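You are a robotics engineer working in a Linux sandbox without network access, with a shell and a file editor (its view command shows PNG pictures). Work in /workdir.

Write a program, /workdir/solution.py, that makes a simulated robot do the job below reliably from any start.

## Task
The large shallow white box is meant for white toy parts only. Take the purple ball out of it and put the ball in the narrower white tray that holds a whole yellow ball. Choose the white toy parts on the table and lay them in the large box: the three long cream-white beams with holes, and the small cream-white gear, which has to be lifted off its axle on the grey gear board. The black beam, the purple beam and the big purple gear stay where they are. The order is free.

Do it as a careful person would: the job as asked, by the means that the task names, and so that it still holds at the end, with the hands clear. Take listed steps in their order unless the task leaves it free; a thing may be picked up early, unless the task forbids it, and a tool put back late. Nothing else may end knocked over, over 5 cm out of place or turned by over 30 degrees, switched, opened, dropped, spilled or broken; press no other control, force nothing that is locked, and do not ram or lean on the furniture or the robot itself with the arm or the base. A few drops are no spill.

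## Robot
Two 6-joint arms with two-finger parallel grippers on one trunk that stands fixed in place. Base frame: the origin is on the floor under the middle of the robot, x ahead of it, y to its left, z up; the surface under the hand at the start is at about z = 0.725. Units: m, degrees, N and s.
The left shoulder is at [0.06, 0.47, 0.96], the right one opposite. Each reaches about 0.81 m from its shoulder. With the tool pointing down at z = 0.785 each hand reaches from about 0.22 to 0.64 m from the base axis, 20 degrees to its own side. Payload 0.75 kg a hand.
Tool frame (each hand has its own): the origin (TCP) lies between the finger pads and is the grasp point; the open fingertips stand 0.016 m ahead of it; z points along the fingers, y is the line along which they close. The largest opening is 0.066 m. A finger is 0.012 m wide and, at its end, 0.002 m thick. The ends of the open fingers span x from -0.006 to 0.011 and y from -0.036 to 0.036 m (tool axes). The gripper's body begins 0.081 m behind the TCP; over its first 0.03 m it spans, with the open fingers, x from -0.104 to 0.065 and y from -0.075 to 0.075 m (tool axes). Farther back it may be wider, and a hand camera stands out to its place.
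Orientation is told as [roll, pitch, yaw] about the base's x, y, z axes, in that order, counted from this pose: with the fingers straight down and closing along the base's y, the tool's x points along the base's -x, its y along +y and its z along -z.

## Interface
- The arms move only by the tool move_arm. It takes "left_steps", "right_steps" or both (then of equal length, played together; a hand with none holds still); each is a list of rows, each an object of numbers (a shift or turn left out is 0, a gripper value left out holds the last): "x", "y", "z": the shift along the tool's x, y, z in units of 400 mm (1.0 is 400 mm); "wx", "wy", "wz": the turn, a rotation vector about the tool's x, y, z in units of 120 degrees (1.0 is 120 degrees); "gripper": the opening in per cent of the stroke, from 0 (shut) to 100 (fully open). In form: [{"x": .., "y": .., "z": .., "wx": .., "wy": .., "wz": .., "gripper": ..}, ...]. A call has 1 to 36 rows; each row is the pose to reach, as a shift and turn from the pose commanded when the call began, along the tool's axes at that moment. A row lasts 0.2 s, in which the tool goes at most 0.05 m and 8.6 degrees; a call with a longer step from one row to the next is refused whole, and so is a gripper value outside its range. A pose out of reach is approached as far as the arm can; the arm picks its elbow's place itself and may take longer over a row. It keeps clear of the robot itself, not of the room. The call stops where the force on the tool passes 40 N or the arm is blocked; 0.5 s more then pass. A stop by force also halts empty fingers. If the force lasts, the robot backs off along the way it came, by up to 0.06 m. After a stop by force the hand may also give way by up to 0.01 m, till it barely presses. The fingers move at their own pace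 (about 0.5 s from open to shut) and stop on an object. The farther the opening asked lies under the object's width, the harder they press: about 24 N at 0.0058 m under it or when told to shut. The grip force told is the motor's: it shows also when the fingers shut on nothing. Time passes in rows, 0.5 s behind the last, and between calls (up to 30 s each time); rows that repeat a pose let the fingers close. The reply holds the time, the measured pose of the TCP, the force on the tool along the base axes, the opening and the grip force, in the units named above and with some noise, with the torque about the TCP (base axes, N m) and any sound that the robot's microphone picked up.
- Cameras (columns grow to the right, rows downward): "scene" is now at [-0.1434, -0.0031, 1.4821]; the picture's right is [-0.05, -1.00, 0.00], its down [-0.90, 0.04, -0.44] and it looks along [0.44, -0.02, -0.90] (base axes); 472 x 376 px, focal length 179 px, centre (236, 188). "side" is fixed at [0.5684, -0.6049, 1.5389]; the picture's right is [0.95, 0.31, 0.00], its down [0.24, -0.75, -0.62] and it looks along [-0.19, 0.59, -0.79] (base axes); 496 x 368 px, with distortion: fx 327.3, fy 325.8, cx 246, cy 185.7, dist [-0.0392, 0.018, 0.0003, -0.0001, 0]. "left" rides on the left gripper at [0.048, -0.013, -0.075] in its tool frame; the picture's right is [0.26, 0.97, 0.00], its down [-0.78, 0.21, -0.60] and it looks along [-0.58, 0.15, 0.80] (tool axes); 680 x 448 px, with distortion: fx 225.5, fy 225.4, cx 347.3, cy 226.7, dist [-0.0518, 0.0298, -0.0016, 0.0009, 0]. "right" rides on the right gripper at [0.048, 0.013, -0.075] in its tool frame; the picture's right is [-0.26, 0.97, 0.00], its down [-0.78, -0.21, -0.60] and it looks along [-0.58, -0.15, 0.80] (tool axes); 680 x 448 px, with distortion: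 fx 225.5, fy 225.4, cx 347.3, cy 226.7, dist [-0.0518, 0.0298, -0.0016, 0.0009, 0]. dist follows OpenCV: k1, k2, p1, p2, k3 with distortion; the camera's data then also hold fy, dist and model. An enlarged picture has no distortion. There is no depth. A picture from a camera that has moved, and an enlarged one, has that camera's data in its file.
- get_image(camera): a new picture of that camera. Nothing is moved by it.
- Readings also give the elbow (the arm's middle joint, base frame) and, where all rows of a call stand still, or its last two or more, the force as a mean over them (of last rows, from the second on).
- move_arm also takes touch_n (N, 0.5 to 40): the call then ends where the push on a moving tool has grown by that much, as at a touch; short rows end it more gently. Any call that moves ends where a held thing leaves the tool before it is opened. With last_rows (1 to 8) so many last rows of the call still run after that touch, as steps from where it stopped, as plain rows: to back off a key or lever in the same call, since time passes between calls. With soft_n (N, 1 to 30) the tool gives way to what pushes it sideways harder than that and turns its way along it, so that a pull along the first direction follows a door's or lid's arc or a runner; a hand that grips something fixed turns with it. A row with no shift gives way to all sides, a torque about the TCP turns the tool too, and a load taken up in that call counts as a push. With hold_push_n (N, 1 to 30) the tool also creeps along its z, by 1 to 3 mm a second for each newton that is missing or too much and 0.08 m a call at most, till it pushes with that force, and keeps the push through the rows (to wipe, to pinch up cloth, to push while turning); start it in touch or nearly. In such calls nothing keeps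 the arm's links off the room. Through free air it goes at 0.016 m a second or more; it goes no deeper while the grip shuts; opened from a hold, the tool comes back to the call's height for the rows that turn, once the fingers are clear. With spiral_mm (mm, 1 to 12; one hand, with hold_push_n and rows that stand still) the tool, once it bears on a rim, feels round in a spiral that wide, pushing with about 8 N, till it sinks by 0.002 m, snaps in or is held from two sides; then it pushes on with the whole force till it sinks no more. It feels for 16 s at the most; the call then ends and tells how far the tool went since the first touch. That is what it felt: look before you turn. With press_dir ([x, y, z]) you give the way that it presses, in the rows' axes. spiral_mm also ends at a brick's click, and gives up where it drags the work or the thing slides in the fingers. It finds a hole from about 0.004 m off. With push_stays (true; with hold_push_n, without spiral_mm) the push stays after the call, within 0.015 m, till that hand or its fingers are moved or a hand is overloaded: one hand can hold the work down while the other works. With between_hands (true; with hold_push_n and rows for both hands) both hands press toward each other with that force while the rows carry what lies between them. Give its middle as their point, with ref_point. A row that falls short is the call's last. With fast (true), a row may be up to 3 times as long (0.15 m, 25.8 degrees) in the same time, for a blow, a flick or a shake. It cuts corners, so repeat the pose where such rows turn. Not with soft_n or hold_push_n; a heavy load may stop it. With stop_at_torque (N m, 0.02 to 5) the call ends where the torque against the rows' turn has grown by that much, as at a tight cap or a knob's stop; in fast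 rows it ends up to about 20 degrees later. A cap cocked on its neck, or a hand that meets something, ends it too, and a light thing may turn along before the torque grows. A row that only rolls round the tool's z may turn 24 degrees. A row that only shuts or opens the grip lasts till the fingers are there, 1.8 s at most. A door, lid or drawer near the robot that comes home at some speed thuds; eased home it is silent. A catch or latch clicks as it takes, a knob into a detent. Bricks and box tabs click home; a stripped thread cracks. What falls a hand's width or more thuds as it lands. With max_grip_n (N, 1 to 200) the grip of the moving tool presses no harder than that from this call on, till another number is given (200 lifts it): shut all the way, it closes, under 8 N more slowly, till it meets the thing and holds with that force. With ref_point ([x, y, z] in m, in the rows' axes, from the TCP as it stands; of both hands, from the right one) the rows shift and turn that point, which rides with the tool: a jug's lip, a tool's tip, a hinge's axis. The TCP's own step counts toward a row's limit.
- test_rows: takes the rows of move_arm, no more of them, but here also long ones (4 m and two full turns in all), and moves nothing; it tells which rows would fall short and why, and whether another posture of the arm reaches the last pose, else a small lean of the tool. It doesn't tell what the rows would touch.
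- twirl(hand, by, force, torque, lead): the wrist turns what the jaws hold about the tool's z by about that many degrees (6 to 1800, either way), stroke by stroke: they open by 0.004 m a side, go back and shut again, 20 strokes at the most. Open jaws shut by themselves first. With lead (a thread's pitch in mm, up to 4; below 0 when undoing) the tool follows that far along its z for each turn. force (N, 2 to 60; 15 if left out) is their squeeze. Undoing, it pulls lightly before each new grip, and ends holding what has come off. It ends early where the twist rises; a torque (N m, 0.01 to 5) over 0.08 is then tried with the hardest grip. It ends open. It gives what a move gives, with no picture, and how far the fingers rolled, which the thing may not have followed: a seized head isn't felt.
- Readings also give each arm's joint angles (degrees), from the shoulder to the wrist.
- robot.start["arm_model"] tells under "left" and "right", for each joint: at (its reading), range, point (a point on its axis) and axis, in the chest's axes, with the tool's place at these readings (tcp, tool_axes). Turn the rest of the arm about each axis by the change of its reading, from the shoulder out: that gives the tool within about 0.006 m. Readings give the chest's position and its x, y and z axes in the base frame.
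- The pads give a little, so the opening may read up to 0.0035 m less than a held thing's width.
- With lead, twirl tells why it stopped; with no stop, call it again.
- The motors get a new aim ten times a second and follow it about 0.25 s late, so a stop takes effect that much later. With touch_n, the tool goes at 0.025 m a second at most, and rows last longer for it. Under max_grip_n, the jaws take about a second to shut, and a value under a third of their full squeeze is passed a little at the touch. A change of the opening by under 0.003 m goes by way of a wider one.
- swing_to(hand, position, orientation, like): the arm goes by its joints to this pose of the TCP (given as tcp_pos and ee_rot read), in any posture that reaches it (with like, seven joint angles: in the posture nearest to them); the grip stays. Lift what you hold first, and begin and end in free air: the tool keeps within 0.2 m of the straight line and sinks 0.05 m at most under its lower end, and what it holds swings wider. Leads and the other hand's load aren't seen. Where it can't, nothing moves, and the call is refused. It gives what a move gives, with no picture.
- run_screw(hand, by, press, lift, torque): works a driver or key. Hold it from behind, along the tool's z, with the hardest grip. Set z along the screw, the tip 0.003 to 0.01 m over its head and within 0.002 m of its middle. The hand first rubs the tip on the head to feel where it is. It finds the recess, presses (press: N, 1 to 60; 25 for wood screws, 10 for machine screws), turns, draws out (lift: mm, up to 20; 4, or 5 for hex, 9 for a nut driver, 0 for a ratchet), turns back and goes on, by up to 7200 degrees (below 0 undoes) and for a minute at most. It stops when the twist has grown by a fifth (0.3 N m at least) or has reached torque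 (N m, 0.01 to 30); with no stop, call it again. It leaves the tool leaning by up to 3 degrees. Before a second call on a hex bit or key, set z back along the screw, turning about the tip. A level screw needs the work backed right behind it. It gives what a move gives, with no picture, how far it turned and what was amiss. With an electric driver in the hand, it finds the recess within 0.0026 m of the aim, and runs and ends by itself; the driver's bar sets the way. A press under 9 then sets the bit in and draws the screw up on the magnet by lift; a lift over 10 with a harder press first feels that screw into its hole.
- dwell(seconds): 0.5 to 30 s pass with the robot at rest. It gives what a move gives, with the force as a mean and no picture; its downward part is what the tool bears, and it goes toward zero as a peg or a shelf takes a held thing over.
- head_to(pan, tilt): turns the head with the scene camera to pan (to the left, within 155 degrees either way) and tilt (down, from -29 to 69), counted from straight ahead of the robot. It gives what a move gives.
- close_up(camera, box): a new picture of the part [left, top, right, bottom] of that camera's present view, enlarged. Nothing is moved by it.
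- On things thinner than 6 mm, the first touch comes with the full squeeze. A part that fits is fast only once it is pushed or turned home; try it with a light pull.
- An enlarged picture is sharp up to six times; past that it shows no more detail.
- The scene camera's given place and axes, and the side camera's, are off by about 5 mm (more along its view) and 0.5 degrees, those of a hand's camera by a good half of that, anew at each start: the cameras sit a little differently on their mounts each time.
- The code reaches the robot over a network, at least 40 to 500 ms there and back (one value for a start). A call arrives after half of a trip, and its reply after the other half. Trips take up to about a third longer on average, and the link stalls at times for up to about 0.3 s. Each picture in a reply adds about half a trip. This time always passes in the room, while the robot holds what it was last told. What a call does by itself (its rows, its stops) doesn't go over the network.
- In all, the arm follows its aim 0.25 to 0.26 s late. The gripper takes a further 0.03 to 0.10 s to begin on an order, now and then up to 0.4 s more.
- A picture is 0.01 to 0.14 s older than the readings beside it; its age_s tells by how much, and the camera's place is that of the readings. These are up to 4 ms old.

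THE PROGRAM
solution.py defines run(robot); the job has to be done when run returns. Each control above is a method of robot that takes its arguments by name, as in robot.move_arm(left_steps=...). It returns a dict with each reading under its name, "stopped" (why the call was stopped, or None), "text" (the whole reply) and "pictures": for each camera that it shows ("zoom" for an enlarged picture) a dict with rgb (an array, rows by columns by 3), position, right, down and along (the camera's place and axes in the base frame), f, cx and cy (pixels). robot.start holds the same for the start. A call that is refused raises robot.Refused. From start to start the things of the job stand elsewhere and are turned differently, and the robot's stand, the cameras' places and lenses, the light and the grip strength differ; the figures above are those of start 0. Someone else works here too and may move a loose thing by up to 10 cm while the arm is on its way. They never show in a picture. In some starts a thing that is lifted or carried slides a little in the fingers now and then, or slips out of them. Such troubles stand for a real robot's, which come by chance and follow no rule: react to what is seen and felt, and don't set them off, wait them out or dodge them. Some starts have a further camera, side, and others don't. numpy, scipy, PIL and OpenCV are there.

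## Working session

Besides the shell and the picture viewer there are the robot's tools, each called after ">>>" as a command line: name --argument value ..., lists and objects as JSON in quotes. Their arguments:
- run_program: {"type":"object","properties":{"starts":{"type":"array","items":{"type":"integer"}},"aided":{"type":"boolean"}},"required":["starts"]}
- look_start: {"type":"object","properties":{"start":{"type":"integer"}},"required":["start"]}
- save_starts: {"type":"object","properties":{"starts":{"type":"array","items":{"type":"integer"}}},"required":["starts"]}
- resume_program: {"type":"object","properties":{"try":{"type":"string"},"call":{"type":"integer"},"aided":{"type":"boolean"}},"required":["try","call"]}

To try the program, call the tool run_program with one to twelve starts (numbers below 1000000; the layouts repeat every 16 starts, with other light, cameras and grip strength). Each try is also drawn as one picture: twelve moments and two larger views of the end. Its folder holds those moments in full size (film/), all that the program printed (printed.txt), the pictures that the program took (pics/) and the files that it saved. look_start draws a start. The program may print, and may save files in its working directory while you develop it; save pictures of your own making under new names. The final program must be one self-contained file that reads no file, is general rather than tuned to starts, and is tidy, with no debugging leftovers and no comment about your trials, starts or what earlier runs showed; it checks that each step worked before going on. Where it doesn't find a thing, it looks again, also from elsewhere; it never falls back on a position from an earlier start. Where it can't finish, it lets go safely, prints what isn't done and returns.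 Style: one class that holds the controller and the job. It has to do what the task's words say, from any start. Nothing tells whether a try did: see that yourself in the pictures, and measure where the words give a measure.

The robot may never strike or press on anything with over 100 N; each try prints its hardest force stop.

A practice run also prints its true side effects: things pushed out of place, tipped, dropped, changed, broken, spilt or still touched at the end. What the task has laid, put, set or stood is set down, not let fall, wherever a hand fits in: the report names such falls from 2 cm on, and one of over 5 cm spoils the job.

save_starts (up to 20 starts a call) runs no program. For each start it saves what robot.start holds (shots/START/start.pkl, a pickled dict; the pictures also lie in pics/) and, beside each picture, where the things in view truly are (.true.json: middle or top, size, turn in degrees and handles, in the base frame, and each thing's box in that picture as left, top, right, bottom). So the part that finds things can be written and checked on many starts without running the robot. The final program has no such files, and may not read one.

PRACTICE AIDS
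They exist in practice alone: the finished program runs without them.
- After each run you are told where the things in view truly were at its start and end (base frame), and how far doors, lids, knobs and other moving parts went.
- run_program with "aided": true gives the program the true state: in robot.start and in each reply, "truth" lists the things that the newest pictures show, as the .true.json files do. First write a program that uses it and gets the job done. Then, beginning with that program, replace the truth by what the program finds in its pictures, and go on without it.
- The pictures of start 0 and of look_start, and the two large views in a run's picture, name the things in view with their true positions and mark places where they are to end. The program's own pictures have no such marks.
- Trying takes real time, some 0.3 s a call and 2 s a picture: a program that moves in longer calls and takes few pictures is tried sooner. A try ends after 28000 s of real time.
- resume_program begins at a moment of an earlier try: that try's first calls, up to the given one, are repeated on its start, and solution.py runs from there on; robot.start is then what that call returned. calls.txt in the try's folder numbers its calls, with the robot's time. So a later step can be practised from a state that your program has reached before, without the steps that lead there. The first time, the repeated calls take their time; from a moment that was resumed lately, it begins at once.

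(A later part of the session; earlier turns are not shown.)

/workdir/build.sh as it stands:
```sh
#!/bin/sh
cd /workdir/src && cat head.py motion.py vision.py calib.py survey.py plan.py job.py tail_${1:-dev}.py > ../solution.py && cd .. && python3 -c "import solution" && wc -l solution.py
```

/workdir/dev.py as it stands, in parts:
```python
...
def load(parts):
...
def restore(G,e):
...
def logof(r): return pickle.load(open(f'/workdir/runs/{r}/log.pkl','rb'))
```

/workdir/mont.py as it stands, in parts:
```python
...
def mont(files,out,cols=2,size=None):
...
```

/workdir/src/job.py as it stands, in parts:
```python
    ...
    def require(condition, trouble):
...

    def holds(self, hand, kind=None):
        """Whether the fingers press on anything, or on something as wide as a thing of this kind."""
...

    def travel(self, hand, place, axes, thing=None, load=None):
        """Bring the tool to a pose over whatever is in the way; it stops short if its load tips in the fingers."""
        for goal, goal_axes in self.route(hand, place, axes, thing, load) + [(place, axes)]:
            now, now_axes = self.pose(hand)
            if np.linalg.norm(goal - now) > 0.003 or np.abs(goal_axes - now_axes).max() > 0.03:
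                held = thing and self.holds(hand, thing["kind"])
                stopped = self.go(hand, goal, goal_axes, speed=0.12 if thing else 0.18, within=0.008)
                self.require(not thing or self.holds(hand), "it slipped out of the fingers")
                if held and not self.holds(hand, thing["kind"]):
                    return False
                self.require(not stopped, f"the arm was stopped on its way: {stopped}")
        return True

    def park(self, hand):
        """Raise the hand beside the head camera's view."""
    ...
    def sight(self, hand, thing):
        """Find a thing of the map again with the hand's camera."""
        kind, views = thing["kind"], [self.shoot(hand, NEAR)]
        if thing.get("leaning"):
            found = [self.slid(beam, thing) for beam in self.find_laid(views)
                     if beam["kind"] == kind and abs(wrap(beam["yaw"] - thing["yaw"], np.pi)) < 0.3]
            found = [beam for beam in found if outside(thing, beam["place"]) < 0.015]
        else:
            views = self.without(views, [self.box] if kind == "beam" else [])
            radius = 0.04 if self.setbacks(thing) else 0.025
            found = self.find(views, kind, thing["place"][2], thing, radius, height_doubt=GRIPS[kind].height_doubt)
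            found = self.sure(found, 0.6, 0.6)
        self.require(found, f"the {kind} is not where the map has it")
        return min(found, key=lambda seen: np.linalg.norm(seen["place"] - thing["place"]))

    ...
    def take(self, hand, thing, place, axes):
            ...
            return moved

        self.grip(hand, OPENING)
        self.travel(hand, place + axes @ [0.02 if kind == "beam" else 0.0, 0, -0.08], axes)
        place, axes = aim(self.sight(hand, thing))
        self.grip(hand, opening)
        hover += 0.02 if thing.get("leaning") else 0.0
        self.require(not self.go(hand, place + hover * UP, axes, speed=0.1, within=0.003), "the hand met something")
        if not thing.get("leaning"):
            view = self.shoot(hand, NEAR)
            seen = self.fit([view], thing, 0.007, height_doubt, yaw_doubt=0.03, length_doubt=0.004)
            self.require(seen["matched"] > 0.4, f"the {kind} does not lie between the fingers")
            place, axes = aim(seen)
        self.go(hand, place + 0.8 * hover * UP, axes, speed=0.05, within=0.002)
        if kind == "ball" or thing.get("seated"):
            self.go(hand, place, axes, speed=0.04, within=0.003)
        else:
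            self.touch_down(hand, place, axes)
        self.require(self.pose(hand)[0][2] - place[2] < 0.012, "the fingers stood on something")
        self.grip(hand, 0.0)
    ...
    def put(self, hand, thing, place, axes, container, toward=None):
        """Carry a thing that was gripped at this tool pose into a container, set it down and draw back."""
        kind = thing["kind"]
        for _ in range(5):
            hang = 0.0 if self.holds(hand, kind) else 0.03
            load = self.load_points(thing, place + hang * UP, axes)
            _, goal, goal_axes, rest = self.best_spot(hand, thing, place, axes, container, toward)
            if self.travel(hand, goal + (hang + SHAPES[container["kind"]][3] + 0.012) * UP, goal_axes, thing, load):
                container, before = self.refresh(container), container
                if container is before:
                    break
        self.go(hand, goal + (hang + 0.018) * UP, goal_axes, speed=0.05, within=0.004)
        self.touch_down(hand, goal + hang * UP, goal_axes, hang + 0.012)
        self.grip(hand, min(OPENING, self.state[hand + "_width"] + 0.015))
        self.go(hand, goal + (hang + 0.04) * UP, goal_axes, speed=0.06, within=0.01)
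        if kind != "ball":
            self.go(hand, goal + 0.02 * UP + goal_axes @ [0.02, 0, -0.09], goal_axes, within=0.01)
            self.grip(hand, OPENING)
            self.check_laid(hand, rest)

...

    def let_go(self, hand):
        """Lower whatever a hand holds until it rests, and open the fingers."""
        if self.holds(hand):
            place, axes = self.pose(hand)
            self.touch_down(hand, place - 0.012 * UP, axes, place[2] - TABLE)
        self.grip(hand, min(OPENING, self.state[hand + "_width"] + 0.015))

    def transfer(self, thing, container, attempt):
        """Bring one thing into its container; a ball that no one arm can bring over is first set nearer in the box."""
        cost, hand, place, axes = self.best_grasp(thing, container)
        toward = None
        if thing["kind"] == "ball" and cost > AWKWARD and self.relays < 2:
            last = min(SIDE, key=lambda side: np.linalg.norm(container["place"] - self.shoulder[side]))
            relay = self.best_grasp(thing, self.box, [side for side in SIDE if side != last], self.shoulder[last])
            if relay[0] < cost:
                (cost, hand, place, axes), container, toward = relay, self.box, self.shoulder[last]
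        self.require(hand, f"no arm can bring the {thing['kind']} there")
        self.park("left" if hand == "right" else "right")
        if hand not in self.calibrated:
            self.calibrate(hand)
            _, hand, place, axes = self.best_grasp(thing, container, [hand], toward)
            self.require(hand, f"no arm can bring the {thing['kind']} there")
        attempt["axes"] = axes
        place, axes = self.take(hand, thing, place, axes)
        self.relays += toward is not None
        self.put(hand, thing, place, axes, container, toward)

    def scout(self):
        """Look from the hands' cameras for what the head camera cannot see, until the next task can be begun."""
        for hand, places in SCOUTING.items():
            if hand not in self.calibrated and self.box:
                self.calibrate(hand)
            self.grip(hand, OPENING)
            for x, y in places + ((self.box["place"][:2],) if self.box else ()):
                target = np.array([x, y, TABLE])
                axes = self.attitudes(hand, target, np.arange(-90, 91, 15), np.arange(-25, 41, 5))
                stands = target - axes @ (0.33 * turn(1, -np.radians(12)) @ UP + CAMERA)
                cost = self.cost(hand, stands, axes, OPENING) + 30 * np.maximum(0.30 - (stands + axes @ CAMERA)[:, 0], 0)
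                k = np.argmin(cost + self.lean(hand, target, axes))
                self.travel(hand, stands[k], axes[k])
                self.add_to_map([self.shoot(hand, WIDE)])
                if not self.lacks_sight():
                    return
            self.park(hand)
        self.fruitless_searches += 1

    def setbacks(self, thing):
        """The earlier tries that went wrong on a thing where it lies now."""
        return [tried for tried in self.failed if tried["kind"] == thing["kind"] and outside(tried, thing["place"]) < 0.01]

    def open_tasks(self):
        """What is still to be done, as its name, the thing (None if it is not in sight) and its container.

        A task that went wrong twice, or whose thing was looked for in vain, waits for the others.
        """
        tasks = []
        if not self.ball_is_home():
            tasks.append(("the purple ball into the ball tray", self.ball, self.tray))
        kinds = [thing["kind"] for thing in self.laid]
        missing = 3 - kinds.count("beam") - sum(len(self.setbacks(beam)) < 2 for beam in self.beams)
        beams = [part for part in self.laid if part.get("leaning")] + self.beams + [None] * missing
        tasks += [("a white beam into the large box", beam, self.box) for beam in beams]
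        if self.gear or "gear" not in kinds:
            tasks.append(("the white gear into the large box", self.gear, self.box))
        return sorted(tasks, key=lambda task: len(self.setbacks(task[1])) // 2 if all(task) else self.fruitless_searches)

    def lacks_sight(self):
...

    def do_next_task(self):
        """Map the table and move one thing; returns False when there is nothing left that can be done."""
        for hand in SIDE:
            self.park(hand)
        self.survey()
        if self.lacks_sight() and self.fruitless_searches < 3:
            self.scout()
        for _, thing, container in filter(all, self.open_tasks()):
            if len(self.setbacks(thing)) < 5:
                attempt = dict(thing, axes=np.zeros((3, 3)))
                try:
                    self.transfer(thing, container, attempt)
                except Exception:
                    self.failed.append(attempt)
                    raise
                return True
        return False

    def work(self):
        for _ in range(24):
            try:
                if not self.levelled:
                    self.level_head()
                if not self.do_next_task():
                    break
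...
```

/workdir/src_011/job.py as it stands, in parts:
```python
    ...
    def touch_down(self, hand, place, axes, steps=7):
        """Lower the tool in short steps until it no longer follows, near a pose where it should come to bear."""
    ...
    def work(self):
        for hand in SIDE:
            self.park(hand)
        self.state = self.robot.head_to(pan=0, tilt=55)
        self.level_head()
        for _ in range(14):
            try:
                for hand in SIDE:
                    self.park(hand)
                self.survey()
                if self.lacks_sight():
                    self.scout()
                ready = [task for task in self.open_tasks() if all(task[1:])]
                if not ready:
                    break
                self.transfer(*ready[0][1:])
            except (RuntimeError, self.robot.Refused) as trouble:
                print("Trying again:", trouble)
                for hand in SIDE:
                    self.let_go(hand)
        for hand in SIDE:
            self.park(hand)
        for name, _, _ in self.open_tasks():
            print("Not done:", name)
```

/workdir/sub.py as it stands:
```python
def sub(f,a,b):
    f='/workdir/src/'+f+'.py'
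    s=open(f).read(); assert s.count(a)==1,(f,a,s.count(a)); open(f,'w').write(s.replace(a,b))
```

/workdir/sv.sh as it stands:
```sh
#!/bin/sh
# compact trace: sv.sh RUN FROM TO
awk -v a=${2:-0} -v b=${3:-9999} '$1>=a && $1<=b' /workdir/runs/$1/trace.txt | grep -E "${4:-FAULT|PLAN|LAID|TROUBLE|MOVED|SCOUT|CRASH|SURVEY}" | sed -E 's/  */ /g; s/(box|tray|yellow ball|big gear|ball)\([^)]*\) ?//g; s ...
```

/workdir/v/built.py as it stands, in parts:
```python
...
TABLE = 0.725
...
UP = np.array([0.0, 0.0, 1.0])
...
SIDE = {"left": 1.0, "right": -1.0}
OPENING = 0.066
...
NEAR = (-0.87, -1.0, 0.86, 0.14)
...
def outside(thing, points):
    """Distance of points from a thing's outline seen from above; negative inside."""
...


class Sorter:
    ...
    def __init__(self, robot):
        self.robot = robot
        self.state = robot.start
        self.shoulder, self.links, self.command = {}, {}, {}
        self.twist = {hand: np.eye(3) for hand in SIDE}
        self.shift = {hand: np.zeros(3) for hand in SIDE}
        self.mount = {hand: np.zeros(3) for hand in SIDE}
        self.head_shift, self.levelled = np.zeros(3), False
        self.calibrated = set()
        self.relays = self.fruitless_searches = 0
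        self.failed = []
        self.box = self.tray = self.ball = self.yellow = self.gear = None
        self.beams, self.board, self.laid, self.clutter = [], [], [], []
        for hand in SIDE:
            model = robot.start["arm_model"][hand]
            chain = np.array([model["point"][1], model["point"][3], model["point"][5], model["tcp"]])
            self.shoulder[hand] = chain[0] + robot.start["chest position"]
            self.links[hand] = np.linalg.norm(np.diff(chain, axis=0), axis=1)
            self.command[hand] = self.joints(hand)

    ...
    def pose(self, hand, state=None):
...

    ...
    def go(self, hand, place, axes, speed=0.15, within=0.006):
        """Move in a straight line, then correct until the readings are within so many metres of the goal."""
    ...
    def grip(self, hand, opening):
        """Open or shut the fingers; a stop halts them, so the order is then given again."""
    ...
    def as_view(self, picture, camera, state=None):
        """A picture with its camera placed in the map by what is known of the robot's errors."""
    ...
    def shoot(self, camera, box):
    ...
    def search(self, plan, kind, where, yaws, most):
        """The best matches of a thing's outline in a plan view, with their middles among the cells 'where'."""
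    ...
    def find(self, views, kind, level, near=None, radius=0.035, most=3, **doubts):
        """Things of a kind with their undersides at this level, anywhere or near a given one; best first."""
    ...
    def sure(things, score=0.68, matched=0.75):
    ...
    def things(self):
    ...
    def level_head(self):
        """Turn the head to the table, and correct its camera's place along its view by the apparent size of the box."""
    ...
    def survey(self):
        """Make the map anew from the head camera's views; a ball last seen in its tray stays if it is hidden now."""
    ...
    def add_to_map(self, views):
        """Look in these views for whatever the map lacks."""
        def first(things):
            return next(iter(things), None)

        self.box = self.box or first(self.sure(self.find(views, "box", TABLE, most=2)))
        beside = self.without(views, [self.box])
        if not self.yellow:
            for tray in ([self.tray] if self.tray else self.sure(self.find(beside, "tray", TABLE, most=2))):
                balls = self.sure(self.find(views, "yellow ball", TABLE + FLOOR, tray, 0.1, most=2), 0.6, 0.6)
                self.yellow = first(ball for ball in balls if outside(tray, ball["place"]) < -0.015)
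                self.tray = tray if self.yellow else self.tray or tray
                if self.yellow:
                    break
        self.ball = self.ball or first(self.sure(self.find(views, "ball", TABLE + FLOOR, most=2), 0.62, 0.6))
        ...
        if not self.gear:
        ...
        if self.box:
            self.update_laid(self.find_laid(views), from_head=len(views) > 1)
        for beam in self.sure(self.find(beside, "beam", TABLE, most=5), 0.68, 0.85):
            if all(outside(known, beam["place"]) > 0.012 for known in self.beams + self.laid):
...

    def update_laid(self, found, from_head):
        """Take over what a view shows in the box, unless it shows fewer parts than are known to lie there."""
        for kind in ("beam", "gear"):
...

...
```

View /workdir/v/a.png

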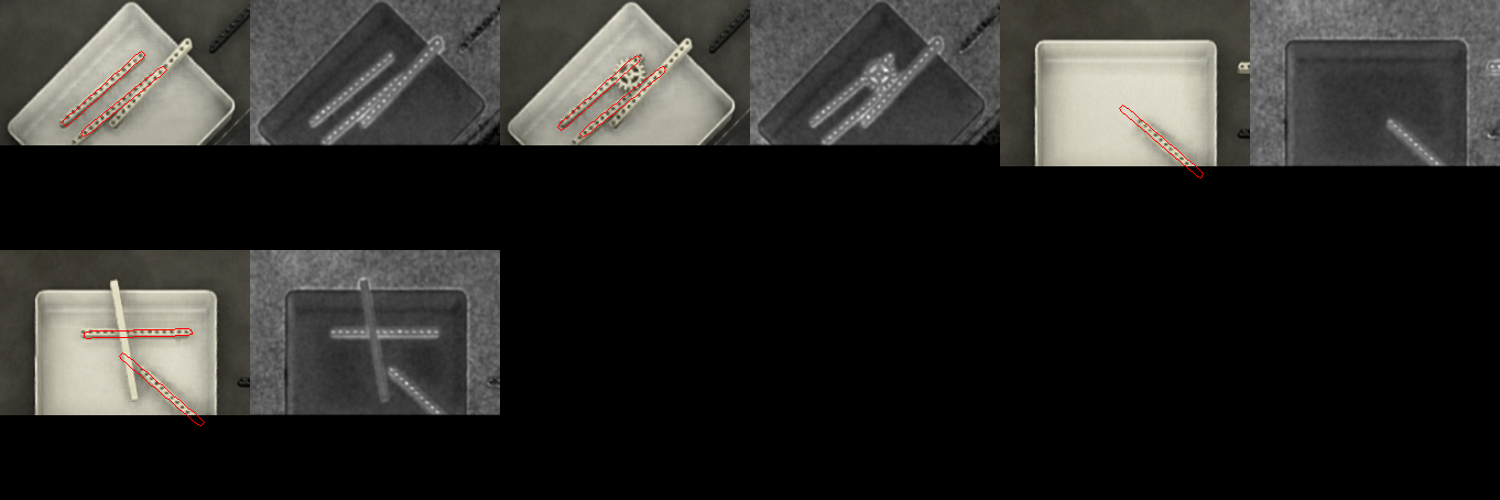

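```bash
cd /workdir && python3 - <<'EOF'
from sub import sub
sub('head','''        self.failed = []
''','''        self.tries, self.lost_at = [], {hand: () for hand in SIDE}
''')
sub('job','''                self.require(not thing or self.holds(hand), "it slipped out of the fingers")
''','''                if thing and not self.holds(hand):
                    self.lost_at[hand] = (self.pose(hand)[0][:2],)
                    raise RuntimeError(f"the {thing['kind']} slipped out of the fingers")
''')
sub('job','''            radius = 0.04 if self.setbacks(thing) else 0.025
''','''            radius = 0.04 if len(self.tries_on(thing)) > 1 else 0.025
''')
sub('job','''            found = self.sure(found, 0.6, 0.6)
''','''            found = self.sure(found, 0.6, 0.6) or self.sure(found, 0.85, 0.4)
''')
sub('job','''        if not thing.get("leaning"):
            view = self.shoot(hand, NEAR)
''','''        view = self.shoot(hand, NEAR)
        if not thing.get("leaning"):
''')
sub('job','''    def let_go(self, hand):
        """Lower whatever a hand holds until it rests, and open the fingers."""
        if self.holds(hand):
            place, axes = self.pose(hand)
            self.touch_down(hand, place - 0.012 * UP, axes, place[2] - TABLE)
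        self.grip(hand, min(OPENING, self.state[hand + "_width"] + 0.015))

    def transfer(self, thing, container, attempt):
        """Bring one thing into its container; a ball that no one arm can bring over is first set nearer in the box."""
''','''    def withdraw(self):
        """Lower whatever is still held until it rests, let go of it and raise both hands."""
        for hand in SIDE:
            if self.holds(hand):
                place, axes = self.pose(hand)
                self.touch_down(hand, place - 0.012 * UP, axes, place[2] - TABLE)
                self.grip(hand, self.state[hand + "_width"] + 0.015)
            self.park(hand)

    def transfer(self, thing, container):
        """Bring one thing into its container; a ball that no one arm can bring over is first set nearer in the box."""
        self.tries.append(dict(thing, axes=np.zeros((3, 3))))
''')
sub('job','''        attempt["axes"] = axes
''','''        self.tries[-1]["axes"] = axes
''')
sub('job','''        self.grip(hand, min(OPENING, self.state[hand + "_width"] + 0.015))
        self.go(hand, goal + (hang + 0.04)''','''        self.grip(hand, self.state[hand + "_width"] + 0.015)
        self.go(hand, goal + (hang + 0.04)''')
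sub('job','''            for x, y in places + ((self.box["place"][:2],) if self.box else ()):''','''            for x, y in self.lost_at[hand] + places + ((self.box["place"][:2],) if self.box else ()):''')
sub('job','''    def setbacks(self, thing):
        """The earlier tries that went wrong on a thing where it lies now."""
        return [tried for tried in self.failed if tried["kind"] == thing["kind"] and outside(tried, thing["place"]) < 0.01]
''','''    def tries_on(self, thing):
        """The tries that were made to take a thing from where it still lies."""
        return [tried for tried in self.tries if tried["kind"] == thing["kind"] and outside(tried, thing["place"]) < 0.01]
''')
sub('job','''        missing = 3 - kinds.count("beam") - sum(len(self.setbacks(beam)) < 2 for beam in self.beams)
''','''        missing = 3 - kinds.count("beam") - len(self.beams)
''')
sub('job','len(self.setbacks(task[1])) // 2','len(self.tries_on(task[1])) // 2')
sub('plan','self.setbacks(thing)','self.tries_on(thing)')
s=open('src/job.py').read()
i=s.index('    def do_next_task(self):')
s=s[:i]+'''    def do_next_task(self):
        """Map the table and move one thing; returns False when there is nothing left that can be done."""
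        if not self.levelled:
            self.level_head()
        self.survey()
        if self.lacks_sight() and self.fruitless_searches < 3:
            self.scout()
        for _, thing, container in filter(all, self.open_tasks()):
            if len(self.tries_on(thing)) < 5:
                self.transfer(thing, container)
                return True
        return False

    def work(self):
        for rounds_left in reversed(range(26)):
            try:
                self.withdraw()
                if not rounds_left or not self.do_next_task():
                    break
            except Exception as trouble:
                print("A step went wrong:", trouble)
        for name in dict.fromkeys(name for name, _, _ in self.open_tasks()):
            print("Not done:", name)
'''
open('src/job.py','w').write(s)
sub('survey','''        for hand in SIDE:
            self.park(hand)
        self.state = self.robot.head_to''','''        self.state = self.robot.head_to''')
sub('survey','''        self.box = self.box or first(self.sure(self.find(views, "box", TABLE, most=2)))
''','''        from_head = len(views) > 1
        self.box = self.box or first(self.sure(self.find(views, "box", TABLE, most=2)))
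''')
sub('survey','''from_head=len(views) > 1)
        for beam in self.sure(self.find(beside, "beam", TABLE, most=5), 0.68, 0.85):''','''from_head)
        for beam in self.sure(self.find(beside, "beam", TABLE, most=5), 0.68 if from_head else 0.82, 0.85):''')
EOF
for r in 017_start25 017_start33 017_start38; do ./sv.sh $r 0 9999 "SURVEY|SCOUT|TROUBLE" | grep -B1 -A3 SCOUT | cut -c1-200; echo; done; grep -n "\.failed\|let_go\|setbacks" src/*.py t1[5-9].py t2*.py
```

```text
 288.5 SURVEY pic 49 beam(0.359,-0.045,90) beam(0.321,-0.058,91) gear(0.413,-0.010,0)
 288.5 SCOUT
 298.1 SURVEY pic 50 beam(0.566,-0.215,87|0.82,0.98) beam(0.359,-0.045,90) beam(0.321,-0.058,91) gear(0.413,-0.010,0)
 355.4 SURVEY pic 59 beam(0.321,-0.070,91) beam(0.359,-0.054,90) beam(0.379,-0.148,0) gear(0.413,-0.010,0)

 238.5 SURVEY pic 49 beam(0.338,-0.126,91) beam(0.374,-0.130,92) gear(0.430,-0.057,0)
 238.5 SCOUT
 245.7 SURVEY pic 50 beam(0.501,-0.364,81|0.88,0.98) beam(0.338,-0.126,91) beam(0.374,-0.130,92) gear(0.430,-0.057,0)
 293.1 SURVEY pic 59 beam(0.473,-0.143,90) beam(0.339,-0.126,91) beam(0.375,-0.128,92) gear(0.430,-0.056,0)

 292.5 SURVEY pic 49 beam(0.328,-0.125,90) beam(0.363,-0.116,92) gear(0.418,-0.064,0)
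 292.5 SCOUT
 301.7 SURVEY pic 50 beam(0.515,-0.309,92|0.99,0.88) beam(0.328,-0.125,90) beam(0.363,-0.116,92) gear(0.418,-0.064,0)
 362.5 SURVEY pic 59 beam(0.363,-0.125,92) beam(0.328,-0.134,90) beam(0.384,-0.216,0) gear(0.418,-0.064,0)
```

```bash
cd /workdir && for r in 017_start25 017_start33 017_start38; do ./sv.sh $r 0 9999 "SURVEY|TROUBLE" | cut -c1-180 | sed -E 's/gear\([^)]*\) ?//g' | head -6; echo; done; python3 - <<'EOF'
from dev import *
ims=[]
for r in ('017_start25','017_start33','017_start38'):
    L=logof(r); ks=[k for k,e in enumerate(L) if e['tag']=='scout'][0]; print(r,ks,[t['centre'] for t in L[ks]['truth'] if 'beam' in t['name']])
    ims+=[L[ks-1]['pic']['rgb'],L[ks]['pic']['rgb']]
mont(ims[0::2]+ims[1::2],'v/a.png',3,470)
EOF
```

```text
 11.8 SURVEY pic 3 beam(0.515,-0.317,6|0.99,1.00) beam(0.272,-0.278,32|0.89,1.00) beam(0.566,-0.209,85|0.97,0.88) 
 84.1 SURVEY pic 16 beam(0.515,-0.317,6|0.99,1.00) beam(0.272,-0.278,32|0.89,0.99) beam(0.566,-0.209,85|0.97,0.88) 
 159.9 SURVEY pic 31 beam(0.515,-0.317,7|0.99,1.00) beam(0.272,-0.278,32|0.89,0.99) 
 228.4 SURVEY pic 40 beam(0.272,-0.278,32|0.89,0.99) beam(0.566,-0.209,85|0.97,0.88) beam(0.321,-0.058,91) 
 288.5 SURVEY pic 49 beam(0.359,-0.045,90) beam(0.321,-0.058,91) 
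 298.1 SURVEY pic 50 beam(0.566,-0.215,87|0.82,0.98) beam(0.359,-0.045,90) beam(0.321,-0.058,91) 

 9.4 SURVEY pic 3 beam(0.267,-0.268,92|1.00,1.00) beam(0.639,-0.307,124|0.99,1.00) 
 68.6 SURVEY pic 16 beam(0.267,-0.268,92|1.00,1.00) beam(0.638,-0.307,124|1.00,1.00) 
 130.2 SURVEY pic 31 beam(0.267,-0.268,92|1.00,1.00) beam(0.639,-0.307,124|0.99,1.00) 
 179.7 SURVEY pic 40 beam(0.639,-0.307,124|0.99,1.00) beam(0.336,-0.128,91) 
 238.5 SURVEY pic 49 beam(0.338,-0.126,91) beam(0.374,-0.130,92) 
 245.7 SURVEY pic 50 beam(0.501,-0.364,81|0.88,0.98) beam(0.338,-0.126,91) beam(0.374,-0.130,92) 

 11.4 SURVEY pic 3 beam(0.304,-0.368,120|1.00,1.00) beam(0.655,-0.322,64|0.96,1.00) beam(0.515,-0.306,92|0.95,0.86) 
 81.8 SURVEY pic 16 beam(0.304,-0.368,120|1.00,1.00) beam(0.655,-0.323,64|0.96,1.00) 
 163.6 SURVEY pic 31 beam(0.304,-0.368,120|1.00,1.00) beam(0.655,-0.322,64|0.96,1.00) 
 230.2 SURVEY pic 40 beam(0.655,-0.322,64|0.96,1.00) beam(0.515,-0.306,92|0.95,0.86) beam(0.328,-0.125,92) 
 292.5 SURVEY pic 49 beam(0.328,-0.125,90) beam(0.363,-0.116,92) 
 301.7 SURVEY pic 50 beam(0.515,-0.309,92|0.99,0.88) beam(0.328,-0.125,90) beam(0.363,-0.116,92) 

017_start25 52 [[0.362, -0.044, 0.733], [0.565, -0.206, 0.729], [0.323, -0.056, 0.733], [0.37, -0.292, 0.729]]
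017_start33 52 [[0.344, -0.125, 0.733], [0.38, -0.13, 0.733], [0.504, -0.364, 0.729], [0.388, -0.35, 0.729]]
017_start38 52 [[0.327, -0.117, 0.733], [0.361, -0.106, 0.733], [0.51, -0.295, 0.729], [0.368, -0.35, 0.729]]
```

View /workdir/v/a.png

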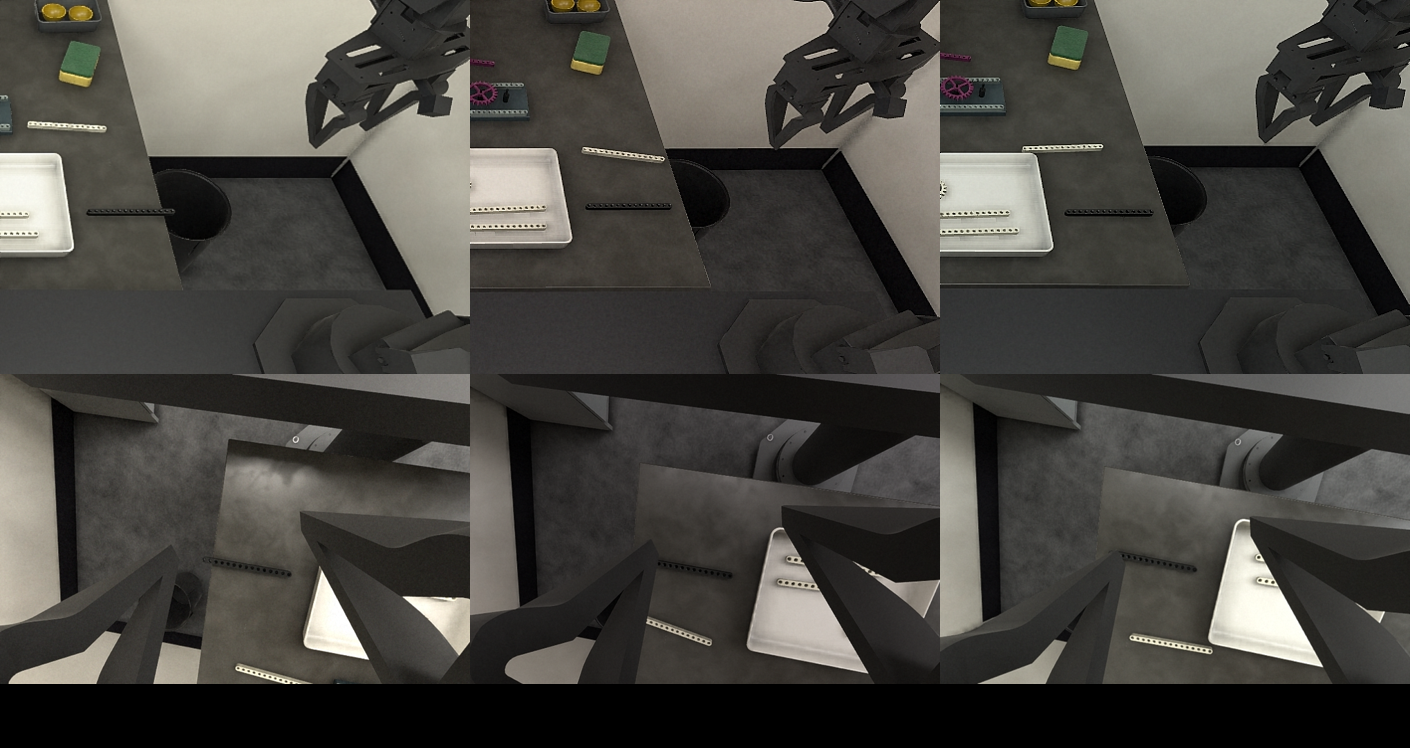

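```bash
cd /workdir && cat > t25.py <<'EOF'
import sys,re
from dev import *
from multiprocessing import Pool
G=load(['head','motion','vision','calib','survey','plan','job'])
def one(r):
    L=logof(r); k=3; seen=set(); out=[]; board=[]; cnt=0
    while k<len(L):
        e=L[k]; n=3 if e['camera']=='scene' else 1
        if e['tag']=='survey' and n==3 and cnt<4:
            cnt+=1
            S,_=restore(G,e); V=[S.as_view(x['pic'],x['camera']) for x in L[k:k+n]]
            T=sum((x['truth'] for x in L[k:k+n]),[]); S.board=board; S.box=S.tray=None
            got=[]; f0=S.find
            def find(v,kind,*a,**kw):
                o=f0(v,kind,*a,**kw)
                if kind=='beam': got.extend(o)
                return o
            S.find=find; S.add_to_map(V); board=S.board
            tt=[np.array(t['centre']) for t in T if 'beam' in t['name'] and 'black' not in t['name'] and 'purple' not in t['name']]
            for f in got:
                ok=any(np.linalg.norm(t[:2]-f['place'][:2])<.03 for t in tt) if T else None
                key=tuple(np.round(f['place'][:2]/.03))
                if f['score']>.64 and (ok is False or f['score']<.85 or f['matched']<.92) and key not in seen:
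                    seen.add(key); out.append(f"{r} {k} {ok} ({f['place'][0]:.2f},{f['place'][1]:.2f},{np.degrees(f['yaw']):.0f}) s{f['score']:.2f} m{f['matched']:.2f} v{f['visible']:.2f}")
        k+=n
    return out
with Pool(4) as p:
    for o in p.map(one,[g.split('/')[1] for a in sys.argv[1:] for g in sorted(glob.glob(f'runs/{a}_*'))]):
        for l in o: print(l)
EOF
nproc; timeout 560 python3 t25.py 017 018 | sort -k5 -r | awk '{print}' | head -50
```

```text
2
017_start2 3 True (0.29,-0.37,65) s0.99 m0.89 v1.55
017_start18 3 True (0.31,-0.37,65) s0.99 m0.88 v1.54
018_start4016 3 None (0.46,-0.33,76) s0.99 m0.86 v2.00
017_start33 3 True (0.50,-0.36,81) s0.99 m0.79 v1.92
018_start777774 3 None (0.53,-0.26,67) s0.98 m0.90 v2.00
017_start14 3 True (0.52,-0.27,66) s0.98 m0.89 v2.00
018_start54329 3 None (0.55,-0.21,85) s0.98 m0.88 v2.00
018_start5017 3 None (0.57,-0.19,86) s0.98 m0.88 v2.00
017_start30 3 True (0.51,-0.28,66) s0.98 m0.85 v2.00
018_start60006 40 None (0.50,-0.30,92) s0.97 m0.91 v1.83
017_start30 3 True (0.62,-0.30,77) s0.97 m0.90 v2.00
017_start25 3 True (0.57,-0.21,85) s0.97 m0.85 v2.00
017_start38 3 True (0.52,-0.31,92) s0.95 m0.84 v1.80
018_start54329 3 None (0.26,-0.28,32) s0.83 m1.00 v1.24
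018_start912343 3 None (0.84,0.42,139) s0.83 m0.57 v2.00
017_start23 3 False (0.84,0.43,139) s0.83 m0.56 v2.00
018_start54329 3 None (0.87,-0.25,95) s0.81 m0.52 v2.00
017_start40 3 False (0.84,0.40,141) s0.80 m0.55 v2.00
018_start4016 3 None (0.87,-0.28,92) s0.80 m0.46 v2.00
017_start20 3 False (0.85,0.41,139) s0.78 m0.57 v2.00
018_start2005 3 None (0.88,-0.30,95) s0.78 m0.50 v2.00
017_start31 3 True (0.24,-0.30,152) s0.76 m1.00 v0.92
018_start123460 3 None (0.83,0.40,140) s0.76 m0.58 v2.00
017_start31 3 False (0.87,-0.28,91) s0.76 m0.44 v2.00
018_start70011 3 None (0.24,-0.14,120) s0.75 m1.00 v0.88
017_start25 3 False (0.88,-0.24,92) s0.75 m0.45 v2.00
018_start1003 3 None (0.23,-0.13,120) s0.73 m1.00 v0.82
018_start3010 3 None (0.78,-0.06,81) s0.71 m0.75 v1.29
018_start60006 3 None (0.50,-0.22,96) s0.71 m0.64 v1.27
017_start18 3 False (0.79,-0.07,80) s0.71 m0.55 v1.33
018_start5017 3 None (0.73,0.04,81) s0.71 m0.41 v1.12
017_start40 3 False (0.43,0.10,136) s0.70 m0.76 v0.82
018_start777774 3 None (0.78,-0.07,82) s0.70 m0.55 v1.34
018_start2005 3 None (0.55,-0.19,95) s0.69 m0.84 v1.05
018_start1003 16 None (0.74,0.18,81) s0.69 m0.78 v2.00
017_start30 3 False (0.77,-0.08,82) s0.69 m0.59 v1.39
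018_start2005 3 None (0.23,-0.28,54) s0.68 m1.00 v0.70
017_start20 26 False (0.43,0.10,135) s0.68 m0.82 v0.86
018_start4016 3 None (0.72,-0.02,82) s0.68 m0.64 v1.00
018_start1003 3 None (0.48,-0.62,134) s0.68 m0.62 v0.67
018_start4016 16 None (0.72,-0.01,82) s0.68 m0.58 v1.00
017_start2 3 False (0.78,-0.07,80) s0.68 m0.51 v1.29
018_start70011 3 None (0.75,0.18,80) s0.68 m0.47 v2.00
017_start38 3 False (0.51,-0.23,93) s0.67 m0.55 v1.30
017_start30 3 False (0.26,-0.26,118) s0.66 m0.61 v1.63
018_start54329 3 None (0.71,0.00,82) s0.66 m0.50 v1.00
017_start40 35 False (0.53,0.48,127) s0.66 m0.49 v1.21
017_start23 3 False (0.53,0.52,125) s0.66 m0.40 v1.00
017_start33 3 False (0.48,-0.47,72) s0.65 m0.71 v1.22
017_start14 3 False (0.27,-0.25,118) s0.65 m0.58 v1.70
```

```bash
cd /workdir && python3 - <<'EOF'
from sub import sub
sub('survey','''        for beam in self.sure(self.find(beside, "beam", TABLE, most=5), 0.68 if from_head else 0.82, 0.85):''',
'''        beams = self.find(beside, "beam", TABLE, most=6)
        for beam in self.sure(beams, 0.88, 0.6) + self.sure(beams, 0.66 if from_head else 0.8, 0.92):''')
import re,glob
rows={}
for d in sorted(glob.glob('runs/01[3-9]_*')+glob.glob('runs/020_*')):
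    try: ls=[l for l in open(d+'/trace.txt') if 'SURVEY' in l]
    except: continue
    for i,l in enumerate(ls[:4]):
        for m in re.finditer(r'(box|tray|yellow ball|ball|big gear|gear)\([^|]*\|(\S+),(\S+)\)',l):
            if float(m[2])>0: rows.setdefault(m[1],{}).setdefault(d,[]).append((float(m[2]),float(m[3])))
    first=ls[0] if ls else ''
    miss=[k for k in(' box(',' tray(',' yellow ball(',') ball(',' big gear(',') gear(') if k not in first]
    if miss or first.count('beam(')!=3: print(d,miss,first.count('beam('))
for k,v in rows.items():
    print(k,len(v),'scores',sorted(min(x[0] for x in w) for w in v.values())[:6],'matched',sorted(min(x[1] for x in w) for w in v.values())[:6])
EOF
```

```text
runs/017_start33 [] 2
runs/018_start2005 [] 4
box 34 scores [0.73, 0.78, 0.79, 0.79, 0.8, 0.8] matched [0.96, 1.0, 1.0, 1.0, 1.0, 1.0]
tray 34 scores [0.85, 0.85, 0.86, 0.87, 0.88, 0.89] matched [1.0, 1.0, 1.0, 1.0, 1.0, 1.0]
ball 34 scores [0.91, 0.95, 0.95, 0.96, 0.96, 0.96] matched [0.89, 0.93, 0.94, 1.0, 1.0, 1.0]
yellow ball 34 scores [0.73, 0.79, 0.83, 0.84, 0.86, 0.98] matched [0.96, 0.96, 0.98, 0.98, 1.0, 1.0]
gear 34 scores [0.96, 0.96, 0.96, 0.97, 0.97, 0.97] matched [0.87, 0.87, 0.88, 0.88, 0.88, 0.89]
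big gear 34 scores [0.93, 0.94, 0.94, 0.95, 0.95, 0.95] matched [0.79, 0.8, 0.81, 0.82, 0.82, 0.83]
```

```bash
cd /workdir && cat > t26.py <<'EOF'
import sys,re
from dev import *
from multiprocessing import Pool
G=load(['head','motion','vision','calib','survey','plan','job'])
def one(r):
    L=logof(r); e=L[3]; S,_=restore(G,e); V=[S.as_view(x['pic'],x['camera']) for x in L[3:6]]
    S.box=S.tray=None; got={}; f0=S.find
    def find(v,kind,*a,**kw):
        o=f0(v,kind,*a,**kw); got.setdefault(kind,[]).extend(o); return o
    S.find=find; S.add_to_map(V)
    keep=S.things()
    return len(S.beams),[(k,round(f['score'],2),round(f['matched'],2),r,np.round(f['place'][:2],2).tolist()) for k,v in got.items() for f in v if not any(t is f or (t['kind']==k and G['outside'](t,f['place'])<0) for t in keep)]
with Pool(2) as p: R=p.map(one,[g.split('/')[1] for a in sys.argv[1:] for g in sorted(glob.glob(f'runs/{a}_*'))])
print([r[0] for r in R]); A=sum((r[1] for r in R),[])
for k in ('box','tray','ball','yellow ball','gear','big gear','beam'):
    print(k,[a[1:3] for a in sorted((a for a in A if a[0]==k),key=lambda a:-a[1]-a[2])[:7]])
EOF
timeout 560 python3 t26.py 017 018 019 020 | sed 's/np.float64//g'
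```

```text
[3, 3, 3, 3, 3, 3, 3, 3, 3, 3, 3, 3, 3, 3, 3, 3, 3, 3, 3, 3, 3, 3, 3, 3, 3, 3, 3, 3, 3, 3, 3, 3, 3, 3]
box [(0.72, (0.87)), (0.73, (0.83)), (0.73, (0.79)), (0.66, (0.67)), (0.66, (0.65)), (0.65, (0.65)), (0.67, (0.53))]
tray [(0.62, (0.89)), (0.62, (0.88)), (0.62, (0.88)), (0.63, (0.86)), (0.63, (0.83)), (0.63, (0.83)), (0.59, (0.86))]
ball [(0.67, (0.55)), (0.65, (0.57)), (0.68, (0.51)), (0.62, (0.55)), (0.62, (0.55)), (0.63, (0.54)), (0.61, (0.55))]
yellow ball [(0.58, (0.33)), (0.57, (0.33))]
gear [(0.7, (0.52)), (0.7, (0.49)), (0.61, (0.57)), (0.68, (0.49)), (0.68, (0.48)), (0.6, (0.56)), (0.68, (0.48))]
big gear []
beam [(0.69, (0.84)), (0.69, (0.82)), (0.7, (0.76)), (0.71, (0.75)), (0.59, (0.83)), (0.86, (0.55)), (0.83, (0.57))]
```

```bash
cd /workdir && cat >> t26.py <<'EOF'
for a in sorted((a for a in A if a[0]=='box'),key=lambda a:-a[1]-a[2])[:6]:
    l=[l for l in open(f'runs/{a[3]}/trace.txt') if 'SURVEY' in l][0]
    print(a,re.search(r'box\([^)]*\)',l)[0],re.search(r'tray\([^)]*\)',l)[0])
EOF
timeout 560 python3 t26.py 017 018 019 020 | sed 's/np.float64//g' | tail -6; grep -h -m1 SURVEY runs/01[789]_*/trace.txt runs/020_*/trace.txt | grep -oE " box\([^)]*\)" | sort -t'|' -k2 | head -4
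```

```text
('box', 0.72, (0.87), '017_start23', [0.25, 0.47]) box(0.269,0.187,135|0.80,1.00) tray(0.296,0.494,119|0.89,1.00)
('box', 0.73, (0.83), '018_start912343', [0.24, 0.45]) box(0.265,0.169,136|0.80,1.00) tray(0.289,0.474,120|0.88,1.00)
('box', 0.73, (0.79), '020_start7', [0.26, 0.45]) box(0.280,0.171,135|0.83,1.00) tray(0.306,0.475,120|0.92,1.00)
('box', 0.66, (0.67), '017_start20', [0.9, 0.58]) box(0.259,0.153,135|0.79,1.00) tray(0.301,0.476,4|0.88,1.00)
('box', 0.66, (0.65), '019_start4', [0.89, 0.58]) box(0.264,0.160,135|0.80,1.00) tray(0.305,0.483,4|0.89,1.00)
('box', 0.65, (0.65), '020_start4', [0.9, 0.58]) box(0.264,0.160,135|0.80,1.00) tray(0.305,0.483,4|0.89,1.00)
 box(0.250,0.147,135|0.78,1.00)
 box(0.259,0.153,135|0.79,1.00)
 box(0.260,0.148,135|0.79,1.00)
 box(0.264,0.160,135|0.80,1.00)
```

```bash
cd /workdir && python3 - <<'EOF'
from sub import sub
sub('survey','''most=2), 0.62, 0.6))''','''most=2), 0.66, 0.7))''')
sub('tail_fault','''            if len(far):
''','''            if RIM and s.just=='beam': far=np.flatnonzero(outside(s.box,p)<-s.rng.uniform(*RIM))
            if len(far):
''')
sub('tail_fault','''SEED=0; DROPS=dict(ball=1,beam=3,gear=1); SHIFTS=0.1''','''SEED=1; DROPS=dict(ball=0,beam=1,gear=1); SHIFTS=0.0; RIM=(.015,.035)''')
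sub('tail_fault','''s.rng.uniform(0,0.9)*np''','''s.rng.uniform(0.1,0.55)*np''')
EOF
./build.sh fault && python3 -m pyflakes solution.py 2>&1 | head
```

```text
1354 solution.py
python3.13: No module named pyflakes
```

>>> run_program --starts '[13,2,5,8]' --aided true

```text
start 13: the program ran to its end; ended at 349 s after 214 calls; force stops 0; side effects: long kit beam was let fall 4 cm into its place; picture: runs/021_start13/film.png
truly, at the start (base frame, m): plastic ball middle [0.38, -0.042, 0.755], turned -90.0 degrees; white ball tray top [0.542, 0.264, 0.728], turned -7.0 degrees; long kit beam middle [0.309, -0.261, 0.729], turned 68.0 degrees; white empty parts tray top [0.38, -0.042, 0.728], turned -90.0 degrees; long kit beam middle [0.584, -0.189, 0.729], turned 5.0 degrees; long kit beam middle [0.49, -0.247, 0.729], turned -175.0 degrees; small gear middle [0.59, -0.105, 0.758], turned -90.0 degrees; long kit beam middle [0.37, -0.272, 0.729], turned -90.0 degrees; empty parts tray middle [0.38, -0.042, 0.74], turned -90.0 degrees; big gear middle [0.59, -0.055, 0.758], turned -90.0 degrees; gear board middle [0.59, -0.08, 0.747], turned -90.0 degrees; plastic ball middle [0.482, 0.288, 0.755], turned -5.0 degrees; ball tray middle [0.542, 0.264, 0.742], turned -7.0 degrees; sponge middle [0.73, -0.3, 0.741]
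truly, at the end (base frame, m): plastic ball middle [0.561, 0.258, 0.755], turned -108.0 degrees; white ball tray top [0.542, 0.264, 0.728], turned -7.0 degrees; long kit beam middle [0.378, -0.062, 0.733], turned 87.0 degrees; white empty parts tray top [0.38, -0.042, 0.728], turned -90.0 degrees; long kit beam middle [0.455, -0.059, 0.734], turned 84.0 degrees; long kit beam middle [0.417, -0.057, 0.733], turned -92.0 degrees; small gear middle [0.316, -0.004, 0.732], turned -67.0 degrees; printer front flap middle [0.52, 0.575, 0.935], turned to -0.0 degrees (shut 0.0, open 88.0); print key middle [0.624, 0.427, 1.151], slid to -0.0 (shut 0.0, open 0.002); stop key middle [0.626, 0.394, 1.151], slid to -0.0 (shut 0.0, open 0.002); long kit beam middle [0.37, -0.272, 0.729], turned -90.0 degrees; funnel middle [0.32, 0.64, 0.787], turned -90.0 degrees; plastic ball middle [0.482, 0.287, 0.755], turned -5.0 degrees
truly, parts that move: printer front flap turns from 0 (shut) to 88 (open) degrees: -0 at the start, -0 to -0 on the way, -0 at the end; print key slides from 0 (shut) to 2 (open) mm: -0 at the start, -0 to -0 on the way, -0 at the end; stop key slides from 0 (shut) to 2 (open) mm: -0 at the start, -0 to -0 on the way, -0 at the end; printer power switch turns from 0 (shut) to 24 (open) degrees: 24 at the start, 24 to 24 on the way, 24 at the end; printer paper drawer slides from 0 (shut) to 310 (open) mm: 0 at the start, 0 to 0 on the way, 0 at the end
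A step went wrong: the beam slipped out of the fingers
A step went wrong: the gear slipped out of the fingers

start 2: the program ran to its end; ended at 307 s after 227 calls; force stops 0; side effects: none; picture: runs/021_start2/film.png
truly, at the start (base frame, m): plastic ball middle [0.368, -0.12, 0.755], turned -90.0 degrees; white ball tray top [0.556, 0.153, 0.728], turned 71.0 degrees; long kit beam middle [0.296, -0.37, 0.729], turned -115.0 degrees; white empty parts tray top [0.368, -0.12, 0.728], turned -90.0 degrees; long kit beam middle [0.606, -0.369, 0.729], turned 152.0 degrees; long kit beam middle [0.448, -0.35, 0.729], turned -90.0 degrees; small gear middle [0.64, -0.155, 0.758], turned -90.0 degrees; long kit beam middle [0.358, -0.35, 0.729], turned -90.0 degrees; plastic ball middle [0.521, 0.099, 0.755], turned 73.0 degrees; empty parts tray middle [0.368, -0.12, 0.74], turned -90.0 degrees; ball tray middle [0.556, 0.153, 0.742], turned 71.0 degrees; big gear middle [0.64, -0.105, 0.758], turned -90.0 degrees; gear board middle [0.64, -0.13, 0.747], turned -90.0 degrees; printer power switch middle [0.57, 0.341, 0.791], turned to 24.0 degrees (shut 0.0, open 24.0)
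truly, at the end (base frame, m): plastic ball middle [0.56, 0.183, 0.755], turned -36.0 degrees; white ball tray top [0.556, 0.153, 0.728], turned 71.0 degrees; long kit beam middle [0.371, -0.088, 0.733], turned -179.0 degrees; white empty parts tray top [0.369, -0.119, 0.728], turned -90.0 degrees; long kit beam middle [0.388, -0.189, 0.733], turned -148.0 degrees; long kit beam middle [0.368, -0.124, 0.733], turned -179.0 degrees; small gear middle [0.405, -0.041, 0.732], turned -33.0 degrees; long kit beam middle [0.358, -0.35, 0.729], turned -90.0 degrees; printer front flap middle [0.57, 0.525, 0.935], turned to -0.0 degrees (shut 0.0, open 88.0); funnel middle [0.37, 0.59, 0.787], turned -90.0 degrees; printer power switch middle [0.57, 0.341, 0.791], turned to 24.0 degrees (shut 0.0, open 24.0)
truly, parts that move: printer power switch turns from 0 (shut) to 24 (open) degrees: 24 at the start, 24 to 24 on the way, 24 at the end; printer front flap turns from 0 (shut) to 88 (open) degrees: -0 at the start, -0 to -0 on the way, -0 at the end
A step went wrong: the beam slipped out of the fingers
A step went wrong: the gear slipped out of the fingers
A step went wrong: the gear does not lie between the fingers

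start 5: the program ran to its end; ended at 296 s after 200 calls; force stops 0; side effects: small gear was let fall 5 cm into its place; picture: runs/021_start5/film.png
truly, at the start (base frame, m): plastic ball middle [0.417, -0.07, 0.755], turned -90.0 degrees; white ball tray top [0.611, 0.188, 0.728], turned 13.0 degrees; long kit beam middle [0.231, -0.272, 0.729], turned 53.0 degrees; white empty parts tray top [0.417, -0.07, 0.728], turned -90.0 degrees; long kit beam middle [0.613, -0.317, 0.729], turned -100.0 degrees; long kit beam middle [0.557, -0.257, 0.729], turned -85.0 degrees; small gear middle [0.59, -0.105, 0.758], turned -90.0 degrees; empty parts tray middle [0.417, -0.07, 0.74], turned -90.0 degrees; plastic ball middle [0.546, 0.189, 0.755], turned 15.0 degrees; long kit beam middle [0.407, -0.3, 0.729], turned -90.0 degrees; big gear middle [0.59, -0.055, 0.758], turned -90.0 degrees; gear board middle [0.59, -0.08, 0.747], turned -90.0 degrees; ball tray middle [0.611, 0.188, 0.742], turned 13.0 degrees
truly, at the end (base frame, m): plastic ball middle [0.625, 0.193, 0.755], turned -61.0 degrees; white ball tray top [0.611, 0.188, 0.728], turned 13.0 degrees; long kit beam middle [0.364, -0.086, 0.733], turned -87.0 degrees; white empty parts tray top [0.417, -0.07, 0.728], turned -90.0 degrees; long kit beam middle [0.398, -0.084, 0.733], turned -87.0 degrees; long kit beam middle [0.441, -0.149, 0.75], turned -85.0 degrees; small gear middle [0.534, -0.082, 0.739], turned -105.0 degrees; printer front flap middle [0.52, 0.575, 0.935], turned to -0.0 degrees (shut 0.0, open 88.0); print key middle [0.624, 0.427, 1.151], slid to -0.0 (shut 0.0, open 0.002); stop key middle [0.626, 0.394, 1.151], slid to -0.0 (shut 0.0, open 0.002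); long kit beam middle [0.407, -0.3, 0.729], turned -90.0 degrees; funnel middle [0.32, 0.64, 0.787], turned -90.0 degrees
truly, parts that move: printer front flap turns from 0 (shut) to 88 (open) degrees: -0 at the start, -0 to -0 on the way, -0 at the end; print key slides from 0 (shut) to 2 (open) mm: -0 at the start, -0 to -0 on the way, -0 at the end; stop key slides from 0 (shut) to 2 (open) mm: -0 at the start, -0 to -0 on the way, -0 at the end; printer power switch turns from 0 (shut) to 24 (open) degrees: 24 at the start, 24 to 24 on the way, 24 at the end; printer paper drawer slides from 0 (shut) to 310 (open) mm: 0 at the start, 0 to 0 on the way, 0 at the end
A step went wrong: the beam slipped out of the fingers
A step went wrong: the gear slipped out of the fingers
Not done: the white gear into the large box

start 8: the program ran to its end; ended at 380 s after 239 calls; force stops 0; side effects: none; picture: runs/021_start8/film.png
truly, at the start (base frame, m): plastic ball middle [0.257, 0.158, 0.755], turned -45.0 degrees; white ball tray top [0.277, 0.501, 0.728], turned -4.0 degrees; long kit beam middle [0.38, -0.061, 0.729], turned -61.0 degrees; white empty parts tray top [0.257, 0.158, 0.728], turned -45.0 degrees; long kit beam middle [0.619, 0.202, 0.729], turned 90.0 degrees; long kit beam middle [0.477, 0.052, 0.729], turned -45.0 degrees; small gear middle [0.492, 0.343, 0.758], turned -45.0 degrees; ball tray middle [0.277, 0.501, 0.742], turned -4.0 degrees; big gear middle [0.456, 0.379, 0.758], turned -45.0 degrees; long kit beam middle [0.413, -0.011, 0.729], turned -45.0 degrees; plastic ball middle [0.216, 0.521, 0.755], turned -2.0 degrees; empty parts tray middle [0.257, 0.158, 0.74], turned -45.0 degrees; gear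 board middle [0.474, 0.361, 0.747], turned -45.0 degrees; long kit beam middle [0.523, 0.495, 0.729], turned -55.0 degrees
truly, at the end (base frame, m): plastic ball middle [0.314, 0.493, 0.755], turned 1.0 degrees; white ball tray top [0.277, 0.501, 0.728], turned -4.0 degrees; long kit beam middle [0.279, 0.126, 0.733], turned -135.0 degrees; white empty parts tray top [0.26, 0.155, 0.728], turned -45.0 degrees; long kit beam middle [0.259, 0.152, 0.733], turned 45.0 degrees; long kit beam middle [0.305, 0.114, 0.733], turned -134.0 degrees; small gear middle [0.243, 0.216, 0.732], turned -46.0 degrees; plastic ball middle [0.216, 0.521, 0.755], turned -2.0 degrees; ball tray middle [0.277, 0.501, 0.742], turned -4.0 degrees; big gear middle [0.459, 0.379, 0.758], turned -42.0 degrees; gear board middle [0.477, 0.361, 0.747], turned -44.0 degrees; empty parts tray middle [0.26, 0.155, 0.74], turned -45.0 degrees
A step went wrong: the beam slipped out of the fingers
A step went wrong: the gear slipped out of the fingers
```

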